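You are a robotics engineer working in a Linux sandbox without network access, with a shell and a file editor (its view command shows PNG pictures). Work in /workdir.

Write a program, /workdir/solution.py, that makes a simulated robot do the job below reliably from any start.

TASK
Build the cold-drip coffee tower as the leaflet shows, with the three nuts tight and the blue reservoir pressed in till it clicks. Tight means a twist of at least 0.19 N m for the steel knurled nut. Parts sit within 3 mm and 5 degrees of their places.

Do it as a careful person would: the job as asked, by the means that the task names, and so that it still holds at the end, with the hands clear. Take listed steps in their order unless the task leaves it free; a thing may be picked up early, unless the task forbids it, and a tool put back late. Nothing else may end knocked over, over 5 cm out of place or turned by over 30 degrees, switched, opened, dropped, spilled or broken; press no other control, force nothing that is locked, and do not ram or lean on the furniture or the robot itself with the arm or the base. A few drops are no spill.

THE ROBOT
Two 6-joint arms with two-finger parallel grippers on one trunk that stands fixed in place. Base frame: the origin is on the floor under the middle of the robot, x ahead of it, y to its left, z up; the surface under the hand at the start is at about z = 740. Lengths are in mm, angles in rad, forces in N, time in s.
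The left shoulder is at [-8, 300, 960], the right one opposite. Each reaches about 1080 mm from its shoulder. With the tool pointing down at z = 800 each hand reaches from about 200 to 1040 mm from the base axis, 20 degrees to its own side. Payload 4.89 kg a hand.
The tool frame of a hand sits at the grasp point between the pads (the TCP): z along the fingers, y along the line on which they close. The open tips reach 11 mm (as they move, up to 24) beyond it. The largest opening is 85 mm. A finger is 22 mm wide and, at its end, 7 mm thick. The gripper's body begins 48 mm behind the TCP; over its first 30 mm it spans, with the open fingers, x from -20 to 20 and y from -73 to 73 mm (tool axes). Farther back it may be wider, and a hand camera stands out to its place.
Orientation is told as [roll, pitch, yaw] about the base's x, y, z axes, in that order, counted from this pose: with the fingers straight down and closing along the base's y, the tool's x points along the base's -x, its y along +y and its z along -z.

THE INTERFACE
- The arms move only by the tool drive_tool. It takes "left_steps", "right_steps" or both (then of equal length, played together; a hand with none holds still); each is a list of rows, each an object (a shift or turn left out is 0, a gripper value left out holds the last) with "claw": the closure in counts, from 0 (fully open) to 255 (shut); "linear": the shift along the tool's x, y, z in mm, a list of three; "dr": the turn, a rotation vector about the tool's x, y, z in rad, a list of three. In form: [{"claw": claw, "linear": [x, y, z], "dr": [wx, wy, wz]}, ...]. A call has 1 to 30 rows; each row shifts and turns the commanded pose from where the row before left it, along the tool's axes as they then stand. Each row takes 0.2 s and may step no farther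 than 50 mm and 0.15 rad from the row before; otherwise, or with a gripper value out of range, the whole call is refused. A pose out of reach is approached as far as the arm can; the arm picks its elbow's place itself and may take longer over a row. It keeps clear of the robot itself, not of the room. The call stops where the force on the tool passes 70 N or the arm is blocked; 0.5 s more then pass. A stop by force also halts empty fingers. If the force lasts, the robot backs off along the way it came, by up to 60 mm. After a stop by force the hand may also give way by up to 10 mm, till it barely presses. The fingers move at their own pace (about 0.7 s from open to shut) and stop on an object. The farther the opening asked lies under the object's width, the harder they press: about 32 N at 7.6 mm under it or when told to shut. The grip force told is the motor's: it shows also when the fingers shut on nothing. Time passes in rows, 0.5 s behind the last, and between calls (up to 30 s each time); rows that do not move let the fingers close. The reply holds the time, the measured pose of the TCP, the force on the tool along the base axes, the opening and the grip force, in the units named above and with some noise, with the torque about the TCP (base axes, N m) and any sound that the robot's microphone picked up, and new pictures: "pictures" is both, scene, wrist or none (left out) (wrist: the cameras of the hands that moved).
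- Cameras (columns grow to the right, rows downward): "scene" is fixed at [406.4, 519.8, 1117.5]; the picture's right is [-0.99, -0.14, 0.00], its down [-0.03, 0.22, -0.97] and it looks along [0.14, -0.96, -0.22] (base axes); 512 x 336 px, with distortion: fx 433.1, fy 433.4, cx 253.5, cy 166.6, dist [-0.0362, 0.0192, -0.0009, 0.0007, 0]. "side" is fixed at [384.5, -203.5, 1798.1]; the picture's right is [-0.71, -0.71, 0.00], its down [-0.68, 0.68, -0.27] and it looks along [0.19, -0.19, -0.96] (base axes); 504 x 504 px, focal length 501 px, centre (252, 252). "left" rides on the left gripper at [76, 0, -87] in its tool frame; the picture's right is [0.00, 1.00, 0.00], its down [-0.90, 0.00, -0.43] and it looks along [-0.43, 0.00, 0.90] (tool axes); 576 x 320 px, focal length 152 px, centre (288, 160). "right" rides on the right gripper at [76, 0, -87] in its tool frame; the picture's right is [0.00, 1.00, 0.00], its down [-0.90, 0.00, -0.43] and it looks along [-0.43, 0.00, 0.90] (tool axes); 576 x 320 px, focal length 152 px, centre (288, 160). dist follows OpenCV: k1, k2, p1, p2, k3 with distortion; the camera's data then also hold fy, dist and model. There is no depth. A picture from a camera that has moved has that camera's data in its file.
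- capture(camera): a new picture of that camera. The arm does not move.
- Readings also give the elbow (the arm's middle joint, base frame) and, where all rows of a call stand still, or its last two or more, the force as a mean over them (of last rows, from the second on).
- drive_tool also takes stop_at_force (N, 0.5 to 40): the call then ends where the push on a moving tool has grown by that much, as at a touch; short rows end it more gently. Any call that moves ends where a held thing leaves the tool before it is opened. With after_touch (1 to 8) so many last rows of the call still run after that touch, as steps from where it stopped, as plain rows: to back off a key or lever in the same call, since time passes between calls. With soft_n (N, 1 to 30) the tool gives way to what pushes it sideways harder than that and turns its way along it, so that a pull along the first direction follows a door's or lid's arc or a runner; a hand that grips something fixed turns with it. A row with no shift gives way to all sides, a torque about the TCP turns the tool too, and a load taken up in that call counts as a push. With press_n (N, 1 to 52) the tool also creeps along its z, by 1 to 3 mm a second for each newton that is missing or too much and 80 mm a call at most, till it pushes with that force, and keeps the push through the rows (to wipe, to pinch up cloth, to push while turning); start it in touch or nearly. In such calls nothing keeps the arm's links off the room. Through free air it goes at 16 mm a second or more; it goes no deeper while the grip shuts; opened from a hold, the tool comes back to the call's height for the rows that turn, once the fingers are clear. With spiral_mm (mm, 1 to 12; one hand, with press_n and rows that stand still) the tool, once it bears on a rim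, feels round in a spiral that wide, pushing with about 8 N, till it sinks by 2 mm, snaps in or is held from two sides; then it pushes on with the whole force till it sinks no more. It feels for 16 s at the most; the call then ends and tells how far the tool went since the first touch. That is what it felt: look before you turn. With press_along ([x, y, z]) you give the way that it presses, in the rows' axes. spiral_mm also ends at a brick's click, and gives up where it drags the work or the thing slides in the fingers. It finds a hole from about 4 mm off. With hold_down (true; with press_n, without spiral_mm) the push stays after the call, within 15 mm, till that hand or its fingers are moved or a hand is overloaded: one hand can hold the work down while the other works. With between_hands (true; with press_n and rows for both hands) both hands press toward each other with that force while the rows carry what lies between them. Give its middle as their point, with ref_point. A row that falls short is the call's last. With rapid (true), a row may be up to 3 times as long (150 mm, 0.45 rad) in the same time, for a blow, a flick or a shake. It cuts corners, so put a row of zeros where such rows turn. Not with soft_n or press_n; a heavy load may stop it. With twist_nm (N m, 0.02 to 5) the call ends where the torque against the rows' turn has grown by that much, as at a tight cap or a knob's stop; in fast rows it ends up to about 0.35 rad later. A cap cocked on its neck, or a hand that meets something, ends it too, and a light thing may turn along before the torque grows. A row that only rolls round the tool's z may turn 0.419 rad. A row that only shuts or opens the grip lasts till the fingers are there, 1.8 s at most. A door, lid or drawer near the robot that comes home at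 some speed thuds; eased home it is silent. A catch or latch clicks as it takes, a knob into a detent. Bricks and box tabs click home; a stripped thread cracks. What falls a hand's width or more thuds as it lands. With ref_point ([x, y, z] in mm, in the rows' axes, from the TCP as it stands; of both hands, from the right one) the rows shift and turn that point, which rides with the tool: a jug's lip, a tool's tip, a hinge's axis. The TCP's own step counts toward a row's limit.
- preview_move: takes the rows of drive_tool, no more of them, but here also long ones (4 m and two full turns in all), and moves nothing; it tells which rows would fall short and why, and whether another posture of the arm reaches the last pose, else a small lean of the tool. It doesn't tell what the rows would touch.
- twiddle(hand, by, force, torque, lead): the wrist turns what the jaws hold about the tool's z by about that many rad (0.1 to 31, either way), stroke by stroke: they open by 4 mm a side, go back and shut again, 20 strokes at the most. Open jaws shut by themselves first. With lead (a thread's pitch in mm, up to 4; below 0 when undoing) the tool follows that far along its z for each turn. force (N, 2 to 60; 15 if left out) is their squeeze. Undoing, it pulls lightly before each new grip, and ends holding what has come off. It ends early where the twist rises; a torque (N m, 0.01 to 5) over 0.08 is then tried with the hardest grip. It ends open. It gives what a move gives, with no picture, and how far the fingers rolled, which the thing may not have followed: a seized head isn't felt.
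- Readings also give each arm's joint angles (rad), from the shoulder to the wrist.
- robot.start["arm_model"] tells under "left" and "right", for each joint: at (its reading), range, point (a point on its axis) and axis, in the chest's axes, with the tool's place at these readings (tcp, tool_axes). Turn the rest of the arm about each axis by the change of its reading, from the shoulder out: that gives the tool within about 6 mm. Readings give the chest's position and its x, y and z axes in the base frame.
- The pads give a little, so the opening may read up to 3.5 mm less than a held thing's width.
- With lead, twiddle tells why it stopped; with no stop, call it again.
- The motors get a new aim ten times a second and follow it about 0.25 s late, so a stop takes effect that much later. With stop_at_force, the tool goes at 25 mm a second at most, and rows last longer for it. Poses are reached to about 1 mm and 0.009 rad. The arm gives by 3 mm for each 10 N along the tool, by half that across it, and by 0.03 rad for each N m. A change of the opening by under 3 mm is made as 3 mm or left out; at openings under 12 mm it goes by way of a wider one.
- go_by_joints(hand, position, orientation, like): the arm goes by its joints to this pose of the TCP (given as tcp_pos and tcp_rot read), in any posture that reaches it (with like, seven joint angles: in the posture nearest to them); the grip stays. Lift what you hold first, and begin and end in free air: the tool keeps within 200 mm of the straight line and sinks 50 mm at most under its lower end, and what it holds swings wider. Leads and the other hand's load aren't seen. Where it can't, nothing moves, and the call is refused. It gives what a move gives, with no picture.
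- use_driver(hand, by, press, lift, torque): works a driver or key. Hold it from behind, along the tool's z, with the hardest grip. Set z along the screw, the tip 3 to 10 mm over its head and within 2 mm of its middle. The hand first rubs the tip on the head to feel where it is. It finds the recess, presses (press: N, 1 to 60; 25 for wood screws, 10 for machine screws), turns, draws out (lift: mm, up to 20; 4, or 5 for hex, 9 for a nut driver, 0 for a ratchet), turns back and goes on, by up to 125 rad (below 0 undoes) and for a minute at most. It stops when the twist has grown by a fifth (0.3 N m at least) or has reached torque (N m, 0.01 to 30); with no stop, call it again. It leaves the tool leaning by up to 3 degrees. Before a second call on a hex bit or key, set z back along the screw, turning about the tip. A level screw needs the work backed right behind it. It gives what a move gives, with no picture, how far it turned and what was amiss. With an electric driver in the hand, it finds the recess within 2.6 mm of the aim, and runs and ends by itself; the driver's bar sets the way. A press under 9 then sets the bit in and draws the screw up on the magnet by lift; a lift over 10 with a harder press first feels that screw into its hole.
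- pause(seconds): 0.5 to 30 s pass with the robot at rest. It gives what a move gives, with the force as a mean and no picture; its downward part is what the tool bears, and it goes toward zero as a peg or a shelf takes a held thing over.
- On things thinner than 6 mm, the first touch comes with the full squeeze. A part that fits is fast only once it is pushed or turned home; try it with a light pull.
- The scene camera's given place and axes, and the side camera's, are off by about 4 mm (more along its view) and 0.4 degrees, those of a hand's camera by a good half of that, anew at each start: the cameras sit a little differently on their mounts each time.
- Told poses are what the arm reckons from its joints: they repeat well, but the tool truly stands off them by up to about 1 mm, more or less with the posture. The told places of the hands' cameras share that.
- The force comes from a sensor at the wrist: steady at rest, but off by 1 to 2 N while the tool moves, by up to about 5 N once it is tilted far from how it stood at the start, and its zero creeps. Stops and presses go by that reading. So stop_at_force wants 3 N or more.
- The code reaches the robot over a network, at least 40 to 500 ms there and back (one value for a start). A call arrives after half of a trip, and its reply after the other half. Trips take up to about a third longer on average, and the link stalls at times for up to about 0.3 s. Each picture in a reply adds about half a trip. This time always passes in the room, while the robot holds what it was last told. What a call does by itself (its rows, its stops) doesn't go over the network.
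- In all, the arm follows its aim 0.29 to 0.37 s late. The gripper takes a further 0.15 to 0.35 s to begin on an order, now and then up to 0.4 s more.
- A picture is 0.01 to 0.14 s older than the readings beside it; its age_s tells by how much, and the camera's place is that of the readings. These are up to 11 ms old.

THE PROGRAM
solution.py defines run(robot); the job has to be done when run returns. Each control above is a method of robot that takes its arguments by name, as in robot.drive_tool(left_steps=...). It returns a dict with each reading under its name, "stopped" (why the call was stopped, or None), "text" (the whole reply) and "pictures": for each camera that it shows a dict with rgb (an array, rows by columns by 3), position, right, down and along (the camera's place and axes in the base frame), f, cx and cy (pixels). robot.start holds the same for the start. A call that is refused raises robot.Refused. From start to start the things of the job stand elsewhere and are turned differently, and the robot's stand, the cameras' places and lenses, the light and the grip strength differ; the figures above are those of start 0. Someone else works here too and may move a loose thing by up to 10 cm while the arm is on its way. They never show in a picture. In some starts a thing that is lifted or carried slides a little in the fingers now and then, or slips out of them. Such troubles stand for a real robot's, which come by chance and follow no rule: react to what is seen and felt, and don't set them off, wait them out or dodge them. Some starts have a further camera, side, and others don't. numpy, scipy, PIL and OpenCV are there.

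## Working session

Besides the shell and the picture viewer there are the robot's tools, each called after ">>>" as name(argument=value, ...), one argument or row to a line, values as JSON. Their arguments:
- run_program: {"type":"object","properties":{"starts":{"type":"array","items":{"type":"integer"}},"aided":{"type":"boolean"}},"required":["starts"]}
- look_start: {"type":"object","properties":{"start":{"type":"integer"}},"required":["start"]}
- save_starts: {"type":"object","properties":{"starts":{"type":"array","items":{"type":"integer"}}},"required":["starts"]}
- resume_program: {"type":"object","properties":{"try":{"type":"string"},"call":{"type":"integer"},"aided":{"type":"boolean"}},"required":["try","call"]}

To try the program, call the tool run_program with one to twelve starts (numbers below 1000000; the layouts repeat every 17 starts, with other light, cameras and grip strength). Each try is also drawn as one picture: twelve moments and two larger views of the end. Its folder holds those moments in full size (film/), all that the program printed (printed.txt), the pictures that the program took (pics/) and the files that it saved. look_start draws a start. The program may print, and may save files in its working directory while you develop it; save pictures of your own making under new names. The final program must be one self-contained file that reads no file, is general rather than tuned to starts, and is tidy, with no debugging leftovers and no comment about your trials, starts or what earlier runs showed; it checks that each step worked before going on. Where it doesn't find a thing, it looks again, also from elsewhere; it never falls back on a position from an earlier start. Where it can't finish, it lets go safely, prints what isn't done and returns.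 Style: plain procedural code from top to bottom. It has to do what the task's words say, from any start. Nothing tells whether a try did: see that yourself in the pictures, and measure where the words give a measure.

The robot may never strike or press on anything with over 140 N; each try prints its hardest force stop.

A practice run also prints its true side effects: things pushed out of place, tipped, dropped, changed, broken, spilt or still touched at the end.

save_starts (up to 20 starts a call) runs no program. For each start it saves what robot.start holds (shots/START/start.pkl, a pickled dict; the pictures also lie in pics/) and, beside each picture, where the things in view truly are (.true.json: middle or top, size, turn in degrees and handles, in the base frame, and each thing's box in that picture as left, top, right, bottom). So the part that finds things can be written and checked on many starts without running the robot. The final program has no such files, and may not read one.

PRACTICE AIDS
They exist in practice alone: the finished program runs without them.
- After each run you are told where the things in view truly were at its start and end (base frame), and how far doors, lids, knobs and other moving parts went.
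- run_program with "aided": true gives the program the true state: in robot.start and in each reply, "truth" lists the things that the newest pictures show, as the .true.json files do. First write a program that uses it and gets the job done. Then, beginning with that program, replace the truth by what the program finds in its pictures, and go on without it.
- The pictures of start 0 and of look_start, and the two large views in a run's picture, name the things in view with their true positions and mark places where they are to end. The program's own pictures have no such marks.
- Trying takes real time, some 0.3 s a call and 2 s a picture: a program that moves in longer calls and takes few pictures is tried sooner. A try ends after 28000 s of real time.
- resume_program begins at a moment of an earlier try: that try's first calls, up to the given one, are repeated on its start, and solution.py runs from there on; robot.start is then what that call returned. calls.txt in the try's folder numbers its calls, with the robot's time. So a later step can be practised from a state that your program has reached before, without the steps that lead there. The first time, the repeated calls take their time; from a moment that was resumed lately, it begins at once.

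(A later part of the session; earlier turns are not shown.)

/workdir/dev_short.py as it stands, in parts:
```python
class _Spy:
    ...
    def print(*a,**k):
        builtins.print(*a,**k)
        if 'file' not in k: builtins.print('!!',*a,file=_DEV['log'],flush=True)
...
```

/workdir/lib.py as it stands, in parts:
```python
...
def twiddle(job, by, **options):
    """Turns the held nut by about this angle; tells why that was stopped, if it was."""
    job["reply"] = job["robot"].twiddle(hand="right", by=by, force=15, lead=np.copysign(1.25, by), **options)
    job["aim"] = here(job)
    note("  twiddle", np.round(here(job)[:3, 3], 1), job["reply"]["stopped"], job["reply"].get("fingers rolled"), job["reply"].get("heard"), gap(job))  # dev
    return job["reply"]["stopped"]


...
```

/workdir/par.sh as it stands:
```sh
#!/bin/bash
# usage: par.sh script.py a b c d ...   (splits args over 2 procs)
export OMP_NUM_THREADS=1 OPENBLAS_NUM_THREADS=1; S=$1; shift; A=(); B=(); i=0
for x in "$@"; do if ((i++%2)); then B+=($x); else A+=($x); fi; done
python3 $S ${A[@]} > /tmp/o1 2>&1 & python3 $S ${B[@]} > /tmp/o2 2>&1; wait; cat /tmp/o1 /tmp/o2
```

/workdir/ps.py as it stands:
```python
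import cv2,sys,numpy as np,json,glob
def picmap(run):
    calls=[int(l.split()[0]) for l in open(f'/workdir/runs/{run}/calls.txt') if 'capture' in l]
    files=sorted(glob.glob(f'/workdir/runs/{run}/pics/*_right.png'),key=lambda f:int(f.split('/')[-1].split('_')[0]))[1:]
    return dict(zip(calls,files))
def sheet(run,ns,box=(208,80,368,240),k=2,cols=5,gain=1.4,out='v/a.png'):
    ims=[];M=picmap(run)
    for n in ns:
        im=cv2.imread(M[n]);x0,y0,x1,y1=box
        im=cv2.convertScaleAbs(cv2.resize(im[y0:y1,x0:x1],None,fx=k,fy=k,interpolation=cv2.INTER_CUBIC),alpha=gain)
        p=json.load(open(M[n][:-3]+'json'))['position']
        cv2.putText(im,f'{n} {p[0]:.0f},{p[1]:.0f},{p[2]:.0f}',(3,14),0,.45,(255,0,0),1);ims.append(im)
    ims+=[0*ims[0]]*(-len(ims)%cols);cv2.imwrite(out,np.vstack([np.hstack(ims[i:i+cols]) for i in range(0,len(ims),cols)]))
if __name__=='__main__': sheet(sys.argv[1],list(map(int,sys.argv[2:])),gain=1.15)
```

```bash
cd /workdir && for r in 019_start2 021_start39 021_start56 021_start70; do echo "## $r"; grep -B6 -A14 "^!! sleeve: \(stopped\|the sleeve is not bet\)" runs/$r/log.txt | grep -v "pic \|sag\|confirm\|way up\|  tower\|down\|poke" | cut -c1-190; done
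```

```text
## 019_start2
sleeve final 38 10/8 [ 492. -592.  752.] tilt 0 t=344
  grip gap 14.8 of 16 [-0.23  0.62 -1.44]
!! sleeve: stopped in row 8 (right hand): the held thing left the tool; the commanded pose is now the measured one
search bar1.08 rac0.88 res0.96t90 spr1.01 dri1.06t90 sle0.98 sle0.97 pla1.06 pla1.02 cov0.98 cyl0.88 fil0.92 nut0.93 nut0.85 nut0.77 sle1.03 sle0.94 []
sleeve final 38 10/8 [ 482. -546.  752.] tilt 0 t=392
  grip gap 16.0 of 16 [ 1.46  0.9  -1.38]
  in hand 1.08 [ 1.  -0.6 -0.7]
## 021_start39
sleeve final 38 10/8 [ 544. -525.  752.] tilt 0 t=234
  grip gap 15.6 of 16 [1.71 0.01 0.97]
!! sleeve: stopped in row 5 (right hand): the held thing left the tool; the commanded pose is now the measured one
search bar1.19 rac0.92 res1.05t90 spr1.08 dri1.19 sle1.09 sle1.06 sle1.03 pla1.14 pla1.08 cov1.17 cyl0.94 fil0.96 nut0.91 nut0.89 nut0.88 sle1.08 sle1.05 []
sleeve final 38 9/8 [ 496. -471.  752.] tilt 0 t=314
## 021_start56
sleeve final 38 10/8 [ 544. -526.  752.] tilt 0 t=313
  grip gap 15.6 of 16 [-1.31  0.59  0.08]
!! sleeve: stopped in row 5 (right hand): the held thing left the tool; the commanded pose is now the measured one
search bar1.17 rac0.90 res1.07t90 spr1.03 dri1.19 sle1.04 sle1.00 pla1.10 pla1.07 cov1.13 cyl0.95 fil0.95 nut0.92 nut0.88 nut0.87 sle1.06 sle1.04 []
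sleeve final 38 10/8 [ 544. -525.  752.] tilt 0 t=383
## 021_start70
  grip gap 16.1 of 16 [-0.51 -0.81  0.06]
  in hand 0.95 [-0.1  0.1 -0.1]
!! sleeve: stopped in row 7 (right hand): the held thing left the tool; the commanded pose is now the measured one
search bar1.18 rac0.87 res0.99t90 dri1.09t90 pla1.09 cov1.13 nut0.98 nut0.74 sle0.99 sle0.93 sle0.81 nut0.83 []
sleeve final 0 10/7 [ 526. -490.  752.] tilt 0 t=838
```

```bash
cd /workdir && ./mk >/dev/null; time (timeout 560 ./par.sh tsim.py 0 1 2 3 5 13 15 16); ./mk final; diff final_023.py solution.py; awk 'length>132' solution.py | wc -l; python3 -m pyflakes solution.py 2>&1 | head
```

```text
0 19s  | res>P128L 70:10/10 pla 0:10/10 | nut>P190 30:9/9 nut 0:10/10
2 22s  | spr>P190 30:8/8 spr 0:10/7 | nut>P190 15:10/10 nut 0:10/10 | nut>P190 30:9/9 nut 0:10/10 | res>P143L 90:9/10 dri>P145L 130:10/10 dri 70:6/6
5 18s  | spr>P175 30:8/8 spr 0:10/7 | nut 0:6/10 | res>P218L 130:10/10 res 30:10/10
15 17s  | spr>P175 30:7/8 spr 0:10/7 | nut>P205 30:9/9 nut 0:10/10
1 23s  | fil>P520 30:10/10 fil 0:10/5 | res>P473L 56:10/10 pla 0:10/10 | nut>P520 15:10/10 nut 0:10/10
3 19s  | spr>P175 30:8/8 spr 0:10/7 | res>P128L 70:10/10 pla 0:10/10 | nut>P505 15:10/10 nut 0:10/10
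13 23s  | car>P325 30:10/10 car 0:10/7 | cyl>P520 30:10/10 cyl 0:10/10 | fil>P520 15:10/10 fil 0:10/5 | nut>P235 30:9/9 nut 0:10/10
16 17s  | car>P175 15:10/10 car 0:10/7 | nut>P190 30:9/9 nut 0:10/10
1537c1537
<     """Steady poses for a thing on free parts of the bench: upright ones first, then lying ones.
---
>     """Steady poses for a thing on free parts of the bench: upright ones first, then lying ones, then tilted as it is.
1544a1545,1546
>     tilted = [spun(frame(), yaw) @ frame(axes=turn([0, tilt, 0])) for tilt in resting_tilts(kind)[1:]
>               if np.sin(tilt) < 0.95 and abs(np.cos(tilt) - thing["pose"][2, 2]) < 0.02 for yaw in range(0, 360, 90)]
1546c1548
<             for poses, height in ((upright, 0), (lying, above)) for spot in spots for pose in poses]
---
>             for poses, height in ((upright, 0), (lying, above), (tilted, 0)) for spot in spots for pose in poses]
1586c1588,1590
<     """The next move toward a step: the thing to take, the plan for it if any, and whether it goes to its seat."""
---
>     """The next move toward a step: the thing to take, the plan for it if any, and whether it goes to its seat.
> 
>     A nut that has fallen over is stood up first, as only the bench sets it square enough for its thread."""
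1593c1597,1598
<             plan = not (best and best[1]["worth"] > 11) and plan_move(grips_for(kind), take, put)
---
>             ready = kind != "nut" or thing["pose"][2, 2] > 0.999
>             plan = ready and not (best and best[1]["worth"] > 11) and plan_move(grips_for(kind), take, put)
1771c1776,1778
<     """How much has to speak for a held thing having shifted from a known pose to this one; its weight mostly takes it down."""
---
>     """How much has to speak for a held thing having shifted from a known pose to this one.
> 
>     Its weight mostly takes it down, and the faint outline of clear glass is easily taken for a swing."""
1774c1781,1782
<     return 0.07 + 0.0023 * min(distance, 30) + 0.28 * min(angle, 0.35) * (kind != "plate") + 0.035 * sideways
---
>     swing = 0.28 * min(angle, 0.35) * (kind != "plate") + 0.14 * (MADE_OF[kind] == "glass" and angle > 0.04)
>     return 0.07 + 0.0023 * min(distance, 30) + swing + 0.035 * sideways
0
python3.13: No module named pyflakes
real	1m23.153s
user	2m38.488s
sys	0m0.144s
```

>>> run_program(
  starts=[100,101,102,103,104,105,106,107,108,109],
)

```text
start 100: the program ran to its end; ended at 1875 s after 644 calls; force stops 0; side effects: none; picture: runs/025_start100/film.png
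truly, at the start (base frame, mm): coffee carafe middle [496.0, -264.0, 776.0], turned 127.0 degrees; copper sleeve middle [444.0, -452.0, 794.0], turned -80.0 degrees; copper sleeve middle [452.0, -498.0, 794.0], turned -80.0 degrees; copper sleeve middle [460.0, -544.0, 794.0], turned -80.0 degrees; three-armed plate middle [906.0, -181.0, 746.0], turned -105.0 degrees; copper sleeve middle [498.0, -442.0, 794.0], turned -80.0 degrees; copper sleeve middle [506.0, -489.0, 794.0], turned -80.0 degrees; copper sleeve middle [514.0, -535.0, 794.0], turned -80.0 degrees; three-armed plate middle [908.0, -385.0, 746.0], turned 105.0 degrees; grounds cylinder middle [859.0, -330.0, 771.0], turned -82.0 degrees; white stone filter middle [610.0, -351.0, 757.0], turned -160.0 degrees; black drip spreader middle [654.0, -541.0, 749.0], turned 16.0 degrees; brass dripper middle [722.0, -513.0, 761.0], turned 161.0 degrees; walnut reservoir cover middle [698.0, -441.0, 754.0], turned -85.0 degrees; steel knurled nut middle [590.0, -531.0, 749.0], turned -13.0 degrees; steel knurled nut middle [705.0, -349.0, 749.0], turned -135.0 degrees
truly, at the end (base frame, mm): coffee carafe middle [732.0, -195.0, 790.0], turned 126.0 degrees; copper sleeve middle [704.0, -243.0, 804.0], turned -21.0 degrees; copper sleeve middle [789.0, -195.0, 900.0], turned 9.0 degrees; copper sleeve middle [789.0, -195.0, 804.0], turned -9.0 degrees; three-armed plate middle [747.0, -195.0, 852.0], turned -90.0 degrees; copper sleeve middle [705.0, -147.0, 900.0], turned -51.0 degrees; copper sleeve middle [704.0, -244.0, 900.0], turned -37.0 degrees; copper sleeve middle [705.0, -146.0, 804.0], turned -6.0 degrees; three-armed plate middle [726.0, -207.0, 948.0], turned 150.0 degrees; grounds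 cylinder middle [733.0, -195.0, 873.0], turned -81.0 degrees; white stone filter middle [733.0, -195.0, 879.0], turned -166.0 degrees; black drip spreader middle [733.0, -196.0, 907.0], turned 76.0 degrees; brass dripper middle [734.0, -196.0, 951.0], turned -123.0 degrees; walnut reservoir cover middle [734.0, -197.0, 1046.0], turned -41.0 degrees; steel knurled nut middle [705.0, -243.0, 963.0], turned 19.0 degrees; steel knurled nut middle [705.0, -146.0, 963.0], turned -158.0 degrees
The tower is built.

start 101: the program ran to its end; ended at 2070 s after 724 calls; force stops 0; side effects: none; picture: runs/025_start101/film.png
truly, at the start (base frame, mm): coffee carafe middle [739.0, -526.0, 776.0], turned 128.0 degrees; copper sleeve middle [309.0, -479.0, 794.0], turned -97.0 degrees; copper sleeve middle [303.0, -525.0, 794.0], turned -97.0 degrees; copper sleeve middle [296.0, -572.0, 794.0], turned -97.0 degrees; three-armed plate middle [747.0, -232.0, 746.0], turned 91.0 degrees; copper sleeve middle [363.0, -486.0, 794.0], turned -97.0 degrees; copper sleeve middle [357.0, -533.0, 794.0], turned -97.0 degrees; copper sleeve middle [351.0, -579.0, 794.0], turned -97.0 degrees; three-armed plate middle [752.0, -393.0, 746.0], turned 1.0 degrees; grounds cylinder middle [763.0, -323.0, 771.0], turned 30.0 degrees; white stone filter middle [366.0, -314.0, 757.0], turned -137.0 degrees; black drip spreader middle [556.0, -551.0, 749.0], turned -72.0 degrees; brass dripper middle [644.0, -573.0, 763.0], turned -88.0 degrees; walnut reservoir cover middle [509.0, -429.0, 754.0], turned -70.0 degrees; steel knurled nut middle [465.0, -299.0, 749.0], turned 71.0 degrees; steel knurled nut middle [432.0, -468.0, 749.0], turned -32.0 degrees
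truly, at the end (base frame, mm): coffee carafe middle [581.0, -246.0, 790.0], turned -120.0 degrees; copper sleeve middle [554.0, -196.0, 804.0], turned 8.0 degrees; copper sleeve middle [638.0, -247.0, 900.0], turned 38.0 degrees; copper sleeve middle [638.0, -246.0, 804.0], turned 112.0 degrees; three-armed plate middle [575.0, -233.0, 852.0], turned 30.0 degrees; copper sleeve middle [554.0, -293.0, 804.0], turned -12.0 degrees; copper sleeve middle [555.0, -197.0, 900.0], turned -39.0 degrees; copper sleeve middle [554.0, -294.0, 900.0], turned -21.0 degrees; three-armed plate middle [575.0, -234.0, 948.0], turned 29.0 degrees; grounds cylinder middle [582.0, -246.0, 873.0], turned 32.0 degrees; white stone filter middle [582.0, -247.0, 879.0], turned -139.0 degrees; black drip spreader middle [582.0, -246.0, 907.0], turned 47.0 degrees; brass dripper middle [581.0, -246.0, 951.0], turned -29.0 degrees; walnut reservoir cover middle [581.0, -247.0, 1046.0], turned -56.0 degrees; steel knurled nut middle [554.0, -294.0, 963.0], turned 39.0 degrees; steel knurled nut middle [555.0, -197.0, 963.0], turned -73.0 degrees
carafe: stopped in row 9 (right hand): the held thing left the tool; the commanded pose is now the measured one
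reservoir: stopped in row 10 (right hand): the held thing left the tool; the commanded pose is now the measured one
The tower is built.

start 102: the program ran to its end; ended at 1807 s after 629 calls; force stops 0; side effects: none; picture: runs/025_start102/film.png
truly, at the start (base frame, mm): coffee carafe middle [478.0, -241.0, 776.0], turned -156.0 degrees; copper sleeve middle [377.0, -506.0, 794.0], turned -100.0 degrees; copper sleeve middle [370.0, -553.0, 794.0], turned -100.0 degrees; copper sleeve middle [362.0, -599.0, 794.0], turned -100.0 degrees; three-armed plate middle [799.0, -274.0, 746.0], turned -4.0 degrees; copper sleeve middle [432.0, -516.0, 794.0], turned -100.0 degrees; copper sleeve middle [424.0, -562.0, 794.0], turned -100.0 degrees; copper sleeve middle [416.0, -608.0, 794.0], turned -100.0 degrees; three-armed plate middle [816.0, -467.0, 746.0], turned -92.0 degrees; grounds cylinder middle [541.0, -438.0, 771.0], turned -109.0 degrees; white stone filter middle [503.0, -530.0, 757.0], turned -71.0 degrees; black drip spreader middle [558.0, -622.0, 749.0], turned -128.0 degrees; brass dripper middle [745.0, -620.0, 761.0], turned 59.0 degrees; walnut reservoir cover middle [586.0, -529.0, 754.0], turned -72.0 degrees; steel knurled nut middle [460.0, -659.0, 749.0], turned 174.0 degrees; steel knurled nut middle [445.0, -380.0, 749.0], turned 60.0 degrees
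truly, at the end (base frame, mm): coffee carafe middle [632.0, -295.0, 790.0], turned -157.0 degrees; copper sleeve middle [604.0, -343.0, 804.0], turned -10.0 degrees; copper sleeve middle [689.0, -295.0, 900.0], turned -55.0 degrees; copper sleeve middle [689.0, -295.0, 804.0], turned 79.0 degrees; three-armed plate middle [647.0, -294.0, 852.0], turned -90.0 degrees; copper sleeve middle [605.0, -246.0, 900.0], turned -69.0 degrees; copper sleeve middle [605.0, -343.0, 900.0], turned -64.0 degrees; copper sleeve middle [605.0, -246.0, 804.0], turned 4.0 degrees; three-armed plate middle [648.0, -295.0, 948.0], turned -90.0 degrees; grounds cylinder middle [633.0, -294.0, 873.0], turned -95.0 degrees; white stone filter middle [634.0, -294.0, 879.0], turned -39.0 degrees; black drip spreader middle [634.0, -294.0, 907.0], turned -10.0 degrees; brass dripper middle [634.0, -295.0, 951.0], turned 104.0 degrees; walnut reservoir cover middle [634.0, -296.0, 1046.0], turned -42.0 degrees; steel knurled nut middle [605.0, -343.0, 963.0], turned -160.0 degrees; steel knurled nut middle [689.0, -295.0, 963.0], turned 39.0 degrees
The tower is built.

start 103: the program ran to its end; ended at 1995 s after 630 calls; force stops 0; side effects: none; picture: runs/025_start103/film.png
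truly, at the start (base frame, mm): coffee carafe middle [398.0, -250.0, 776.0], turned -30.0 degrees; copper sleeve middle [253.0, -434.0, 794.0], turned -91.0 degrees; copper sleeve middle [252.0, -481.0, 794.0], turned -91.0 degrees; copper sleeve middle [251.0, -528.0, 794.0], turned -91.0 degrees; three-armed plate middle [699.0, -196.0, 746.0], turned -74.0 degrees; copper sleeve middle [308.0, -435.0, 794.0], turned -91.0 degrees; copper sleeve middle [307.0, -482.0, 794.0], turned -91.0 degrees; copper sleeve middle [306.0, -528.0, 794.0], turned -91.0 degrees; three-armed plate middle [696.0, -376.0, 746.0], turned -83.0 degrees; grounds cylinder middle [683.0, -451.0, 771.0], turned 136.0 degrees; white stone filter middle [252.0, -303.0, 757.0], turned -92.0 degrees; black drip spreader middle [510.0, -481.0, 749.0], turned -58.0 degrees; brass dripper middle [722.0, -531.0, 761.0], turned 4.0 degrees; walnut reservoir cover middle [508.0, -325.0, 754.0], turned -26.0 degrees; steel knurled nut middle [430.0, -459.0, 749.0], turned -22.0 degrees; steel knurled nut middle [485.0, -405.0, 749.0], turned -117.0 degrees
truly, at the end (base frame, mm): coffee carafe middle [532.0, -194.0, 790.0], turned -30.0 degrees; copper sleeve middle [588.0, -194.0, 804.0], turned 90.0 degrees; copper sleeve middle [504.0, -243.0, 900.0], turned -68.0 degrees; copper sleeve middle [504.0, -146.0, 900.0], turned 83.0 degrees; three-armed plate middle [526.0, -183.0, 852.0], turned 30.0 degrees; copper sleeve middle [504.0, -243.0, 804.0], turned 66.0 degrees; copper sleeve middle [589.0, -194.0, 900.0], turned 59.0 degrees; copper sleeve middle [505.0, -147.0, 804.0], turned 39.0 degrees; three-armed plate middle [547.0, -194.0, 948.0], turned -90.0 degrees; grounds cylinder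 middle [533.0, -195.0, 873.0], turned -119.0 degrees; white stone filter middle [532.0, -195.0, 879.0], turned 167.0 degrees; black drip spreader middle [532.0, -196.0, 907.0], turned 47.0 degrees; brass dripper middle [533.0, -194.0, 951.0], turned 90.0 degrees; walnut reservoir cover middle [533.0, -194.0, 1046.0], turned 19.0 degrees; steel knurled nut middle [505.0, -243.0, 963.0], turned -20.0 degrees; steel knurled nut middle [504.0, -146.0, 963.0], turned -128.0 degrees
The tower is built.

start 104: the program ran to its end; ended at 2122 s after 741 calls; force stops 0; side effects: none; picture: runs/025_start104/film.png
truly, at the start (base frame, mm): coffee carafe middle [569.0, -391.0, 776.0], turned 98.0 degrees; copper sleeve middle [471.0, -501.0, 794.0], turned -77.0 degrees; copper sleeve middle [482.0, -547.0, 794.0], turned -77.0 degrees; copper sleeve middle [492.0, -593.0, 794.0], turned -77.0 degrees; three-armed plate middle [890.0, -211.0, 746.0], turned -89.0 degrees; copper sleeve middle [525.0, -489.0, 794.0], turned -77.0 degrees; copper sleeve middle [535.0, -535.0, 794.0], turned -77.0 degrees; copper sleeve middle [546.0, -581.0, 794.0], turned -77.0 degrees; three-armed plate middle [903.0, -419.0, 746.0], turned -86.0 degrees; grounds cylinder middle [903.0, -299.0, 771.0], turned -165.0 degrees; white stone filter middle [614.0, -170.0, 757.0], turned 12.0 degrees; black drip spreader middle [697.0, -574.0, 749.0], turned -103.0 degrees; brass dripper middle [888.0, -591.0, 757.0], turned 10.0 degrees; walnut reservoir cover middle [667.0, -417.0, 754.0], turned 148.0 degrees; steel knurled nut middle [598.0, -587.0, 749.0], turned -149.0 degrees; steel knurled nut middle [605.0, -497.0, 749.0], turned -128.0 degrees
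truly, at the end (base frame, mm): coffee carafe middle [732.0, -244.0, 790.0], turned 112.0 degrees; copper sleeve middle [704.0, -292.0, 804.0], turned -30.0 degrees; copper sleeve middle [788.0, -245.0, 900.0], turned -33.0 degrees; copper sleeve middle [788.0, -245.0, 804.0], turned 70.0 degrees; three-armed plate middle [747.0, -244.0, 948.0], turned -90.0 degrees; copper sleeve middle [705.0, -195.0, 900.0], turned -33.0 degrees; copper sleeve middle [704.0, -292.0, 900.0], turned -26.0 degrees; copper sleeve middle [706.0, -196.0, 804.0], turned -8.0 degrees; three-armed plate middle [747.0, -244.0, 852.0], turned -91.0 degrees; grounds cylinder middle [732.0, -243.0, 873.0], turned -166.0 degrees; white stone filter middle [732.0, -244.0, 879.0], turned -5.0 degrees; black drip spreader middle [732.0, -243.0, 907.0], turned -43.0 degrees; brass dripper middle [734.0, -244.0, 951.0], turned -157.0 degrees; walnut reservoir cover middle [734.0, -244.0, 1046.0], turned 163.0 degrees; steel knurled nut middle [704.0, -293.0, 963.0], turned -54.0 degrees; steel knurled nut middle [705.0, -196.0, 963.0], turned -142.0 degrees
cover: the cover is not between the fingers
The tower is built.

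start 105: the program ran to its end; ended at 3878 s after 1570 calls; force stops 0; side effects: none; picture: runs/025_start105/film.png
truly, at the start (base frame, mm): coffee carafe middle [669.0, -321.0, 776.0], turned -177.0 degrees; copper sleeve middle [444.0, -443.0, 794.0], turned -85.0 degrees; copper sleeve middle [449.0, -489.0, 794.0], turned -85.0 degrees; copper sleeve middle [453.0, -536.0, 794.0], turned -85.0 degrees; three-armed plate middle [887.0, -179.0, 746.0], turned -97.0 degrees; copper sleeve middle [499.0, -437.0, 794.0], turned -85.0 degrees; copper sleeve middle [503.0, -484.0, 794.0], turned -85.0 degrees; copper sleeve middle [508.0, -531.0, 794.0], turned -85.0 degrees; three-armed plate middle [892.0, -332.0, 746.0], turned -95.0 degrees; grounds cylinder middle [749.0, -314.0, 781.0], turned -90.0 degrees; white stone filter middle [531.0, -157.0, 757.0], turned 81.0 degrees; black drip spreader middle [653.0, -528.0, 749.0], turned 109.0 degrees; brass dripper middle [877.0, -458.0, 761.0], turned 97.0 degrees; walnut reservoir cover middle [580.0, -418.0, 754.0], turned 166.0 degrees; steel knurled nut middle [659.0, -440.0, 749.0], turned -102.0 degrees; steel knurled nut middle [474.0, -272.0, 749.0], turned -155.0 degrees
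truly, at the end (base frame, mm): coffee carafe middle [732.0, -195.0, 790.0], turned -176.0 degrees; copper sleeve middle [789.0, -195.0, 804.0], turned -24.0 degrees; copper sleeve middle [705.0, -147.0, 900.0], turned -8.0 degrees; copper sleeve middle [705.0, -244.0, 804.0], turned -20.0 degrees; three-armed plate middle [726.0, -208.0, 852.0], turned 150.0 degrees; copper sleeve middle [705.0, -244.0, 900.0], turned -53.0 degrees; copper sleeve middle [789.0, -195.0, 900.0], turned -8.0 degrees; copper sleeve middle [704.0, -147.0, 804.0], turned -5.0 degrees; three-armed plate middle [747.0, -195.0, 948.0], turned -90.0 degrees; grounds cylinder middle [733.0, -195.0, 873.0], turned -90.0 degrees; white stone filter middle [734.0, -195.0, 879.0], turned 65.0 degrees; black drip spreader middle [733.0, -196.0, 907.0], turned -168.0 degrees; brass dripper middle [877.0, -458.0, 761.0], turned 97.0 degrees; walnut reservoir cover middle [580.0, -418.0, 754.0], turned 166.0 degrees; steel knurled nut middle [788.0, -195.0, 967.0], turned -134.0 degrees; steel knurled nut middle [704.0, -244.0, 963.0], turned 173.0 degrees
spreader: stopped in row 4 (right hand): the held thing left the tool; the commanded pose is now the measured one
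nut: the nut does not screw down
nut: no nut is to be found
nut: no nut is to be found
nut: no nut is to be found
nut: no nut is to be found
nut: no nut is to be found
nut: no nut is to be found
nut: no nut is to be found
nut: no nut is to be found
nut: no nut is to be found
Giving up: the nut could not be fitted. Not fitted: nut, dripper, reservoir, cover.

start 106: the program ran to its end; ended at 1771 s after 677 calls; force stops 0; side effects: none; picture: runs/025_start106/film.png
truly, at the start (base frame, mm): coffee carafe middle [499.0, -341.0, 776.0], turned -93.0 degrees; copper sleeve middle [247.0, -438.0, 794.0], turned -85.0 degrees; copper sleeve middle [252.0, -485.0, 794.0], turned -85.0 degrees; copper sleeve middle [256.0, -532.0, 794.0], turned -85.0 degrees; three-armed plate middle [707.0, -180.0, 746.0], turned -83.0 degrees; copper sleeve middle [302.0, -433.0, 794.0], turned -85.0 degrees; copper sleeve middle [306.0, -480.0, 794.0], turned -85.0 degrees; copper sleeve middle [311.0, -527.0, 794.0], turned -85.0 degrees; three-armed plate middle [685.0, -385.0, 746.0], turned -90.0 degrees; grounds cylinder middle [720.0, -500.0, 771.0], turned -175.0 degrees; white stone filter middle [308.0, -359.0, 757.0], turned -106.0 degrees; black drip spreader middle [493.0, -473.0, 749.0], turned -75.0 degrees; brass dripper middle [551.0, -551.0, 761.0], turned 102.0 degrees; walnut reservoir cover middle [382.0, -511.0, 754.0], turned 29.0 degrees; steel knurled nut middle [432.0, -383.0, 749.0], turned -16.0 degrees; steel knurled nut middle [527.0, -408.0, 749.0], turned -4.0 degrees
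truly, at the end (base frame, mm): coffee carafe middle [532.0, -195.0, 790.0], turned -93.0 degrees; copper sleeve middle [505.0, -147.0, 804.0], turned 72.0 degrees; copper sleeve middle [505.0, -147.0, 900.0], turned -41.0 degrees; copper sleeve middle [589.0, -195.0, 900.0], turned 81.0 degrees; three-armed plate middle [547.0, -195.0, 948.0], turned -90.0 degrees; copper sleeve middle [505.0, -244.0, 900.0], turned -66.0 degrees; copper sleeve middle [505.0, -244.0, 804.0], turned 35.0 degrees; copper sleeve middle [589.0, -194.0, 804.0], turned 140.0 degrees; three-armed plate middle [547.0, -195.0, 852.0], turned -90.0 degrees; grounds cylinder middle [532.0, -195.0, 873.0], turned -114.0 degrees; white stone filter middle [533.0, -196.0, 879.0], turned 13.0 degrees; black drip spreader middle [533.0, -196.0, 907.0], turned 15.0 degrees; brass dripper middle [532.0, -196.0, 951.0], turned -167.0 degrees; walnut reservoir cover middle [533.0, -197.0, 1046.0], turned 120.0 degrees; steel knurled nut middle [505.0, -146.0, 963.0], turned -30.0 degrees; steel knurled nut middle [589.0, -195.0, 963.0], turned 13.0 degrees
sleeve: the sleeve is not where it was
The tower is built.

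start 107: the program ran to its end; ended at 1870 s after 628 calls; force stops 0; side effects: none; picture: runs/025_start107/film.png
truly, at the start (base frame, mm): coffee carafe middle [750.0, -364.0, 776.0], turned -96.0 degrees; copper sleeve middle [502.0, -425.0, 794.0], turned -98.0 degrees; copper sleeve middle [496.0, -471.0, 794.0], turned -98.0 degrees; copper sleeve middle [489.0, -518.0, 794.0], turned -98.0 degrees; three-armed plate middle [958.0, -205.0, 746.0], turned -92.0 degrees; copper sleeve middle [557.0, -432.0, 794.0], turned -98.0 degrees; copper sleeve middle [550.0, -479.0, 794.0], turned -98.0 degrees; copper sleeve middle [544.0, -525.0, 794.0], turned -98.0 degrees; three-armed plate middle [955.0, -382.0, 746.0], turned -95.0 degrees; grounds cylinder middle [906.0, -437.0, 783.0], turned -53.0 degrees; white stone filter middle [649.0, -167.0, 757.0], turned 114.0 degrees; black drip spreader middle [628.0, -509.0, 749.0], turned 150.0 degrees; brass dripper middle [749.0, -475.0, 761.0], turned 110.0 degrees; walnut reservoir cover middle [566.0, -327.0, 754.0], turned -66.0 degrees; steel knurled nut middle [676.0, -363.0, 749.0], turned -59.0 degrees; steel knurled nut middle [478.0, -280.0, 749.0], turned 21.0 degrees
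truly, at the end (base frame, mm): coffee carafe middle [784.0, -194.0, 790.0], turned -97.0 degrees; copper sleeve middle [756.0, -243.0, 900.0], turned -90.0 degrees; copper sleeve middle [840.0, -194.0, 900.0], turned -7.0 degrees; copper sleeve middle [840.0, -194.0, 804.0], turned 36.0 degrees; three-armed plate middle [798.0, -194.0, 852.0], turned -90.0 degrees; copper sleeve middle [756.0, -146.0, 900.0], turned -69.0 degrees; copper sleeve middle [755.0, -243.0, 804.0], turned -82.0 degrees; copper sleeve middle [756.0, -146.0, 804.0], turned -6.0 degrees; three-armed plate middle [777.0, -183.0, 948.0], turned 30.0 degrees; grounds cylinder middle [785.0, -194.0, 873.0], turned 51.0 degrees; white stone filter middle [784.0, -194.0, 879.0], turned 100.0 degrees; black drip spreader middle [784.0, -194.0, 907.0], turned -137.0 degrees; brass dripper middle [783.0, -194.0, 951.0], turned -145.0 degrees; walnut reservoir cover middle [784.0, -194.0, 1046.0], turned -66.0 degrees; steel knurled nut middle [756.0, -243.0, 963.0], turned -69.0 degrees; steel knurled nut middle [756.0, -146.0, 963.0], turned 10.0 degrees
nut: the nut is not where it was
The tower is built.

start 108: the program ran to its end; ended at 2011 s after 664 calls; force stops 0; side effects: none; picture: runs/025_start108/film.png
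truly, at the start (base frame, mm): coffee carafe middle [697.0, -342.0, 776.0], turned -92.0 degrees; copper sleeve middle [470.0, -439.0, 794.0], turned -95.0 degrees; copper sleeve middle [465.0, -485.0, 794.0], turned -95.0 degrees; copper sleeve middle [461.0, -532.0, 794.0], turned -95.0 degrees; three-armed plate middle [912.0, -240.0, 746.0], turned -83.0 degrees; copper sleeve middle [524.0, -444.0, 794.0], turned -95.0 degrees; copper sleeve middle [520.0, -491.0, 794.0], turned -95.0 degrees; copper sleeve middle [516.0, -537.0, 794.0], turned -95.0 degrees; three-armed plate middle [903.0, -409.0, 746.0], turned -173.0 degrees; grounds cylinder middle [568.0, -240.0, 771.0], turned 123.0 degrees; white stone filter middle [485.0, -234.0, 757.0], turned 168.0 degrees; black drip spreader middle [646.0, -518.0, 749.0], turned 121.0 degrees; brass dripper middle [588.0, -433.0, 761.0], turned -42.0 degrees; walnut reservoir cover middle [568.0, -329.0, 754.0], turned -83.0 degrees; steel knurled nut middle [902.0, -537.0, 749.0], turned 126.0 degrees; steel knurled nut middle [408.0, -432.0, 749.0], turned 179.0 degrees
truly, at the end (base frame, mm): coffee carafe middle [732.0, -195.0, 790.0], turned -91.0 degrees; copper sleeve middle [789.0, -194.0, 900.0], turned -64.0 degrees; copper sleeve middle [706.0, -244.0, 900.0], turned -21.0 degrees; copper sleeve middle [790.0, -194.0, 804.0], turned 74.0 degrees; three-armed plate middle [726.0, -183.0, 852.0], turned 30.0 degrees; copper sleeve middle [705.0, -243.0, 804.0], turned -96.0 degrees; copper sleeve middle [705.0, -146.0, 900.0], turned -51.0 degrees; copper sleeve middle [705.0, -146.0, 804.0], turned -35.0 degrees; three-armed plate middle [726.0, -207.0, 948.0], turned 150.0 degrees; grounds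 cylinder middle [732.0, -195.0, 873.0], turned 123.0 degrees; white stone filter middle [733.0, -194.0, 879.0], turned 168.0 degrees; black drip spreader middle [733.0, -195.0, 907.0], turned -178.0 degrees; brass dripper middle [733.0, -195.0, 951.0], turned -7.0 degrees; walnut reservoir cover middle [733.0, -195.0, 1046.0], turned -82.0 degrees; steel knurled nut middle [705.0, -244.0, 963.0], turned 173.0 degrees; steel knurled nut middle [789.0, -195.0, 963.0], turned -178.0 degrees
nut: stopped in row 1 (right hand): the held thing left the tool; the commanded pose is now the measured one
The tower is built.

start 109: the program ran to its end; ended at 1893 s after 641 calls; force stops 0; side effects: none; picture: runs/025_start109/film.png
truly, at the start (base frame, mm): coffee carafe middle [473.0, -279.0, 776.0], turned -178.0 degrees; copper sleeve middle [362.0, -524.0, 794.0], turned -91.0 degrees; copper sleeve middle [361.0, -571.0, 794.0], turned -91.0 degrees; copper sleeve middle [360.0, -618.0, 794.0], turned -91.0 degrees; three-armed plate middle [798.0, -301.0, 746.0], turned -93.0 degrees; copper sleeve middle [417.0, -525.0, 794.0], turned -91.0 degrees; copper sleeve middle [416.0, -572.0, 794.0], turned -91.0 degrees; copper sleeve middle [415.0, -619.0, 794.0], turned -91.0 degrees; three-armed plate middle [794.0, -476.0, 746.0], turned -83.0 degrees; grounds cylinder middle [773.0, -377.0, 771.0], turned 11.0 degrees; white stone filter middle [361.0, -334.0, 757.0], turned -65.0 degrees; black drip spreader middle [783.0, -619.0, 749.0], turned -60.0 degrees; brass dripper middle [626.0, -645.0, 761.0], turned -103.0 degrees; walnut reservoir cover middle [596.0, -480.0, 754.0], turned -98.0 degrees; steel knurled nut middle [541.0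, -418.0, 749.0], turned 92.0 degrees; steel knurled nut middle [514.0, -507.0, 749.0], turned -164.0 degrees
truly, at the end (base frame, mm): coffee carafe middle [633.0, -295.0, 790.0], turned -177.0 degrees; copper sleeve middle [689.0, -295.0, 804.0], turned -1.0 degrees; copper sleeve middle [606.0, -344.0, 900.0], turned -46.0 degrees; copper sleeve middle [605.0, -246.0, 804.0], turned -1.0 degrees; three-armed plate middle [648.0, -295.0, 948.0], turned -90.0 degrees; copper sleeve middle [690.0, -295.0, 900.0], turned -47.0 degrees; copper sleeve middle [605.0, -246.0, 900.0], turned -47.0 degrees; copper sleeve middle [605.0, -344.0, 804.0], turned -22.0 degrees; three-armed plate middle [647.0, -295.0, 852.0], turned -90.0 degrees; grounds cylinder middle [634.0, -295.0, 873.0], turned 11.0 degrees; white stone filter middle [634.0, -296.0, 879.0], turned -54.0 degrees; black drip spreader middle [634.0, -295.0, 907.0], turned 2.0 degrees; brass dripper middle [633.0, -295.0, 951.0], turned -56.0 degrees; walnut reservoir cover middle [634.0, -296.0, 1046.0], turned -82.0 degrees; steel knurled nut middle [605.0, -344.0, 963.0], turned 86.0 degrees; steel knurled nut middle [605.0, -247.0, 963.0], turned 145.0 degrees
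carafe: the carafe is not where it was
The tower is built.
```

```bash
cd /workdir; cp solution.py final_025.py; cp -r src src_025
grep -n twiddle runs/025_start105/calls.txt; awk '$1>=560 && $1<=680' runs/025_start105/calls.txt | awk '{printf "%s:%s:%s ", $1,$2,substr($4,1,3)}'; echo; ls runs/025_start105 runs/025_start105/film; grep -n twiddle runs/025_start104/calls.txt
```

```text
525:525 1166.3 s twiddle
526:526 1231.6 s twiddle
527:527 1269.3 s twiddle
553:553 1378.7 s twiddle
554:554 1442.3 s twiddle
555:555 1478.5 s twiddle
598:598 1621.6 s twiddle
599:599 1650.9 s twiddle
600:600 1653.2 s twiddle
560:1484.5:cap 561:1488.0:dri 562:1491.0:dri 563:1491.2:cap 564:1495.0:dri 565:1495.1:cap 566:1498.5:dri 567:1500.1:dri 568:1501.7:dri 569:1504.5:dri 570:1504.6:cap 571:1507.1:dri 572:1507.2:cap 573:1512.7:dri 574:1515.1:dri 575:1516.5:dri 576:1518.3:dri 577:1520.7:dri 578:1521.8:dri 579:1523.4:dri 580:1523.5:cap 581:1527.3:dri 582:1527.4:cap 583:1530.8:dri 584:1532.4:dri 585:1534.0:dri 586:1536.8:dri 587:1537.0:cap 588:1541.3:dri 589:1541.5:cap 590:1543.0:dri 591:1544.6:dri 592:1544.7:cap 593:1546.8:dri 594:1547.8:dri 595:1553.2:dri 596:1554.8:dri 597:1556.0:dri 598:1621.6:twi 599:1650.9:twi 600:1653.2:twi 601:1654.2:dri 602:1655.6:dri 603:1656.8:dri 604:1658.4:dri 605:1660.9:dri 606:1661.0:cap 607:1666.4:dri 608:1666.5:cap 609:1673.5:dri 610:1673.7:cap 611:1675.2:dri 612:1677.8:dri 613:1678.0:cap 614:1680.1:dri 615:1680.3:cap 616:1684.2:dri 617:1684.4:cap 618:1686.7:dri 619:1690.0:dri 620:1690.2:cap 621:1695.8:dri 622:1696.0:cap 623:1699.7:dri 624:1699.8:cap 625:1704.9:dri 626:1705.0:cap 627:1707.7:dri 628:1712.2:dri 629:1712.4:cap 630:1714.4:dri 631:1714.5:cap 632:1716.4:dri 633:1716.6:cap 634:1718.5:dri 635:1718.6:cap 636:1720.5:dri 637:1720.6:cap 638:1722.9:dri 639:1723.0:cap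 640:1725.0:dri 641:1725.1:cap 642:1727.8:dri 643:1727.9:cap 644:1730.2:dri 645:1730.3:cap 646:1745.0:dri 647:1749.5:dri 648:1749.6:cap 649:1752.4:dri 650:1752.5:cap 651:1756.1:dri 652:1756.2:cap 653:1758.5:dri 654:1761.8:dri 655:1761.9:cap 656:1764.7:dri 657:1764.8:cap 658:1768.4:dri 659:1768.5:cap 660:1770.9:dri 661:1772.8:dri 662:1772.9:cap 663:1775.7:dri 664:1775.8:cap 665:1778.4:dri 666:1778.5:cap 667:1783.7:dri 668:1787.7:dri 669:1787.9:cap 670:1794.8:dri 671:1794.9:cap 672:1801.2:dri 673:1801.3:cap 674:1803.1:dri 675:1809.0:dri 676:1809.1:cap 677:1815.6:dri 678:1815.7:cap 679:1822.8:dri 680:1825.4:dri 
runs/025_start105:
calls.txt
film
film.png
pics
printed.txt
solution.py

runs/025_start105/film:
00_0s.png
01_109s.png
02_178s.png
03_348s.png
04_542s.png
05_925s.png
06_1166s.png
07_1708s.png
08_2109s.png
09_2880s.png
10_3365s.png
11_3878s.png
464:464 1079.5 s twiddle
465:465 1142.8 s twiddle
466:466 1178.6 s twiddle
509:509 1327.4 s twiddle
510:510 1390.2 s twiddle
511:511 1426.2 s twiddle
557:557 1585.7 s twiddle
558:558 1647.8 s twiddle
559:559 1683.6 s twiddle
```

View /workdir/runs/025_start105/film.png

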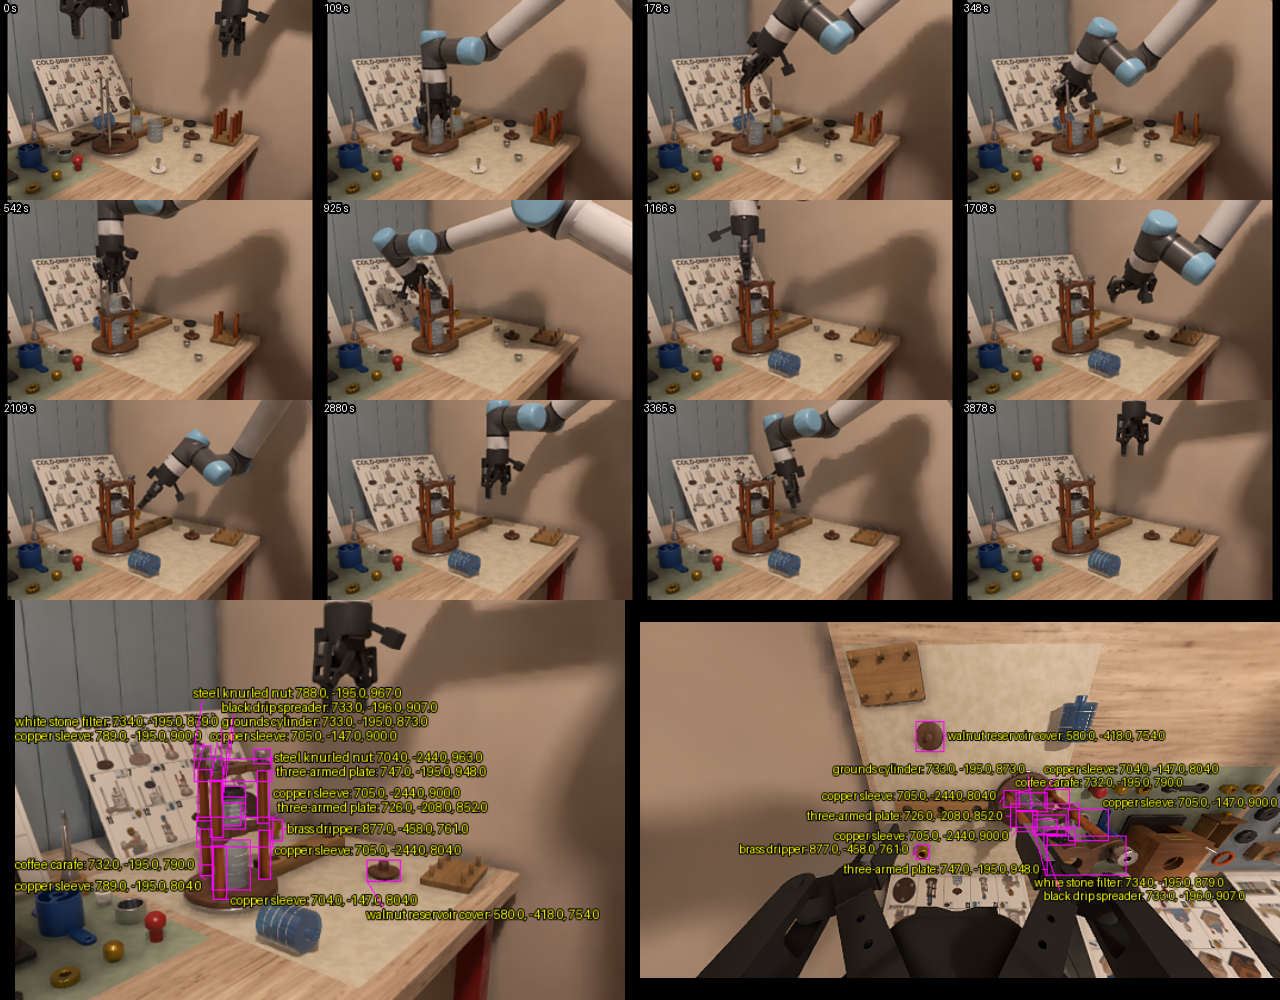

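```bash
cd /workdir && cat > solution.py <<'E'
def show(name, r):
    keep = [l for l in r['text'].split('\n') if not any(w in l for w in ('left_', 'elbow', 'chest', 'joint'))]
    print(name, ' | '.join(keep))
def run(robot):
    show('599', robot.start)
    show('undo', robot.twiddle(hand='right', by=-31, force=15, lead=-1.25))
    for k in range(3):
        r = robot.twiddle(hand='right', by=31, force=15, lead=1.25, torque=0.3)
        show('on', r)
        if r['stopped'] and 'torque asked' in r['stopped']: break
    robot.capture(camera='right')
E
grep -h twiddle runs/022_start8[2-5]/log.txt | cut -c1-220 | head -24; python3 ps.py 025_start105 587 589 592 606 608 610 613 615 617 620
```

```text
  twiddle [ 640.2 -244.   989.5] None 18.326 None 35.2
  twiddle [ 639.1 -244.6  986.3] None 15.708 None 35.5
  twiddle [ 640.  -244.   986.6] the twist at the wrist rose to the torque asked for 4.224 None 35.5
  twiddle [ 554.8 -195.9  988.2] None 18.5 None 35.2
  twiddle [ 555.3 -195.4  986.3] None 15.708 None 35.5
  twiddle [ 555.2 -195.6  984.9] the twist at the wrist rose to the torque asked for 3.56 None 35.5
  twiddle [ 555.2 -293.1  988.2] None 18.326 None 35.2
  twiddle [ 555.  -292.9  985.3] None 15.708 None 35.2
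  twiddle [ 555.8 -292.4  985.4] the twist at the wrist rose to the torque asked for 4.241 None 35.5
  twiddle [ 788.3 -195.4  988.1] None 18.151 None 37.5
  twiddle [ 789.3 -194.6  985.6] None 15.708 None 37.5
  twiddle [ 789.  -194.3  985.3] the twist at the wrist rose to the torque asked for 4.119 None 37.3
  twiddle [ 705.1 -146.2  988.2] None 18.326 None 37.5
  twiddle [ 704.9 -146.4  986.8] None 15.708 None 37.5
  twiddle [ 704.8 -146.1  986.4] the twist at the wrist rose to the torque asked for 3.648 None 37.3
  twiddle [ 705.1 -243.5  987.4] None 18.326 None 35.2
  twiddle [ 705.3 -243.4  985.1] None 15.708 None 35.2
  twiddle [ 704.2 -243.2  984.9] the twist at the wrist rose to the torque asked for 4.119 None 35.2
  twiddle [ 639.2 -245.5  988.4] None 18.326 None 35.1
  twiddle [ 639.5 -245.3  986.1] None 15.708 None 35.1
  twiddle [ 639.8 -244.9  985.8] the twist at the wrist rose to the torque asked for 4.136 None 35.5
  twiddle [ 555.  -197.1  987.7] None 18.5 None 38.0
  twiddle [ 555.9 -196.9  984.3] None 15.708 None 37.6
  twiddle [ 555.9 -196.9  983.8] the twist at the wrist rose to the torque asked for 4.503 None 37.6
```

>>> resume_program(
  try="025_start105",
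  call=599,
)

```text
start 105: the program ran to its end; ended at 1660 s after 5 calls; force stops 0; side effects: tower nut is still touched; picture: runs/026_start105/film.png
truly, at the start (base frame, mm): coffee carafe middle [669.0, -321.0, 776.0], turned -177.0 degrees; copper sleeve middle [444.0, -443.0, 794.0], turned -85.0 degrees; copper sleeve middle [449.0, -489.0, 794.0], turned -85.0 degrees; copper sleeve middle [453.0, -536.0, 794.0], turned -85.0 degrees; three-armed plate middle [887.0, -179.0, 746.0], turned -97.0 degrees; copper sleeve middle [499.0, -437.0, 794.0], turned -85.0 degrees; copper sleeve middle [503.0, -484.0, 794.0], turned -85.0 degrees; copper sleeve middle [508.0, -531.0, 794.0], turned -85.0 degrees; three-armed plate middle [892.0, -332.0, 746.0], turned -95.0 degrees; grounds cylinder middle [749.0, -314.0, 781.0], turned -90.0 degrees; white stone filter middle [531.0, -157.0, 757.0], turned 81.0 degrees; black drip spreader middle [653.0, -528.0, 749.0], turned 109.0 degrees; brass dripper middle [877.0, -458.0, 761.0], turned 97.0 degrees; walnut reservoir cover middle [580.0, -418.0, 754.0], turned 166.0 degrees; steel knurled nut middle [659.0, -440.0, 749.0], turned -102.0 degrees; steel knurled nut middle [474.0, -272.0, 749.0], turned -155.0 degrees
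truly, at the end (base frame, mm): coffee carafe middle [732.0, -195.0, 790.0], turned -176.0 degrees; copper sleeve middle [789.0, -195.0, 804.0], turned -24.0 degrees; copper sleeve middle [705.0, -147.0, 900.0], turned -8.0 degrees; copper sleeve middle [705.0, -244.0, 804.0], turned -20.0 degrees; three-armed plate middle [726.0, -208.0, 852.0], turned 150.0 degrees; copper sleeve middle [705.0, -244.0, 900.0], turned -53.0 degrees; copper sleeve middle [789.0, -195.0, 900.0], turned -8.0 degrees; copper sleeve middle [704.0, -147.0, 804.0], turned -5.0 degrees; three-armed plate middle [747.0, -195.0, 948.0], turned -90.0 degrees; grounds cylinder middle [734.0, -196.0, 873.0], turned -90.0 degrees; white stone filter middle [734.0, -195.0, 879.0], turned 65.0 degrees; black drip spreader middle [734.0, -196.0, 907.0], turned -168.0 degrees; brass dripper middle [877.0, -458.0, 761.0], turned 97.0 degrees; walnut reservoir cover middle [580.0, -418.0, 754.0], turned 166.0 degrees; steel knurled nut middle [788.0, -195.0, 967.0], turned -166.0 degrees; steel knurled nut middle [705.0, -244.0, 963.0], turned 173.0 degrees
599 time: 1650.9 | right_tcp_pos: [787.6, -195.5, 1000.0] | right_tcp_rot: [0.005, 0.003, -0.93] | right_force: [1.2, 0.6, 0.2] | right_mean force: [0.95, 0.52, 1.6] | right_moment: [-0.1, 0.18, 0.0] | right_finger_gap: 0.0 | right_grip_force: 35.6 | fingers rolled: 2.217 | strokes: 2 | stopped: the grip shut on nothing
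undo time: 1653.2 | right_tcp_pos: [787.6, -195.5, 1000.0] | right_tcp_rot: [0.005, 0.003, -0.93] | right_force: [1.2, 0.6, 0.1] | right_mean force: [1.19, 0.53, 0.24] | right_moment: [-0.1, 0.19, 0.0] | right_finger_gap: 0.0 | right_grip_force: 35.2 | fingers rolled: 0.0 | strokes: 0 | stopped: the jaws are shut, and hold nothing
on time: 1655.5 | right_tcp_pos: [787.6, -195.5, 1000.0] | right_tcp_rot: [0.005, 0.003, -0.93] | right_force: [1.1, 0.6, 0.2] | right_mean force: [1.17, 0.58, 0.21] | right_moment: [-0.09, 0.19, 0.0] | right_finger_gap: 0.0 | right_grip_force: 35.5 | fingers rolled: 0.0 | strokes: 0 | stopped: the jaws are shut, and hold nothing
on time: 1657.8 | right_tcp_pos: [787.6, -195.5, 1000.0] | right_tcp_rot: [0.005, 0.003, -0.93] | right_force: [1.2, 0.6, 0.1] | right_mean force: [1.15, 0.58, 0.2] | right_moment: [-0.09, 0.2, -0.01] | right_finger_gap: 0.0 | right_grip_force: 35.5 | fingers rolled: 0.0 | strokes: 0 | stopped: the jaws are shut, and hold nothing
on time: 1660.1 | right_tcp_pos: [787.6, -195.5, 1000.0] | right_tcp_rot: [0.005, 0.003, -0.93] | right_force: [1.2, 0.7, 0.1] | right_mean force: [1.11, 0.57, 0.17] | right_moment: [-0.1, 0.18, 0.0] | right_finger_gap: 0.0 | right_grip_force: 35.5 | fingers rolled: 0.0 | strokes: 0 | stopped: the jaws are shut, and hold nothing
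```

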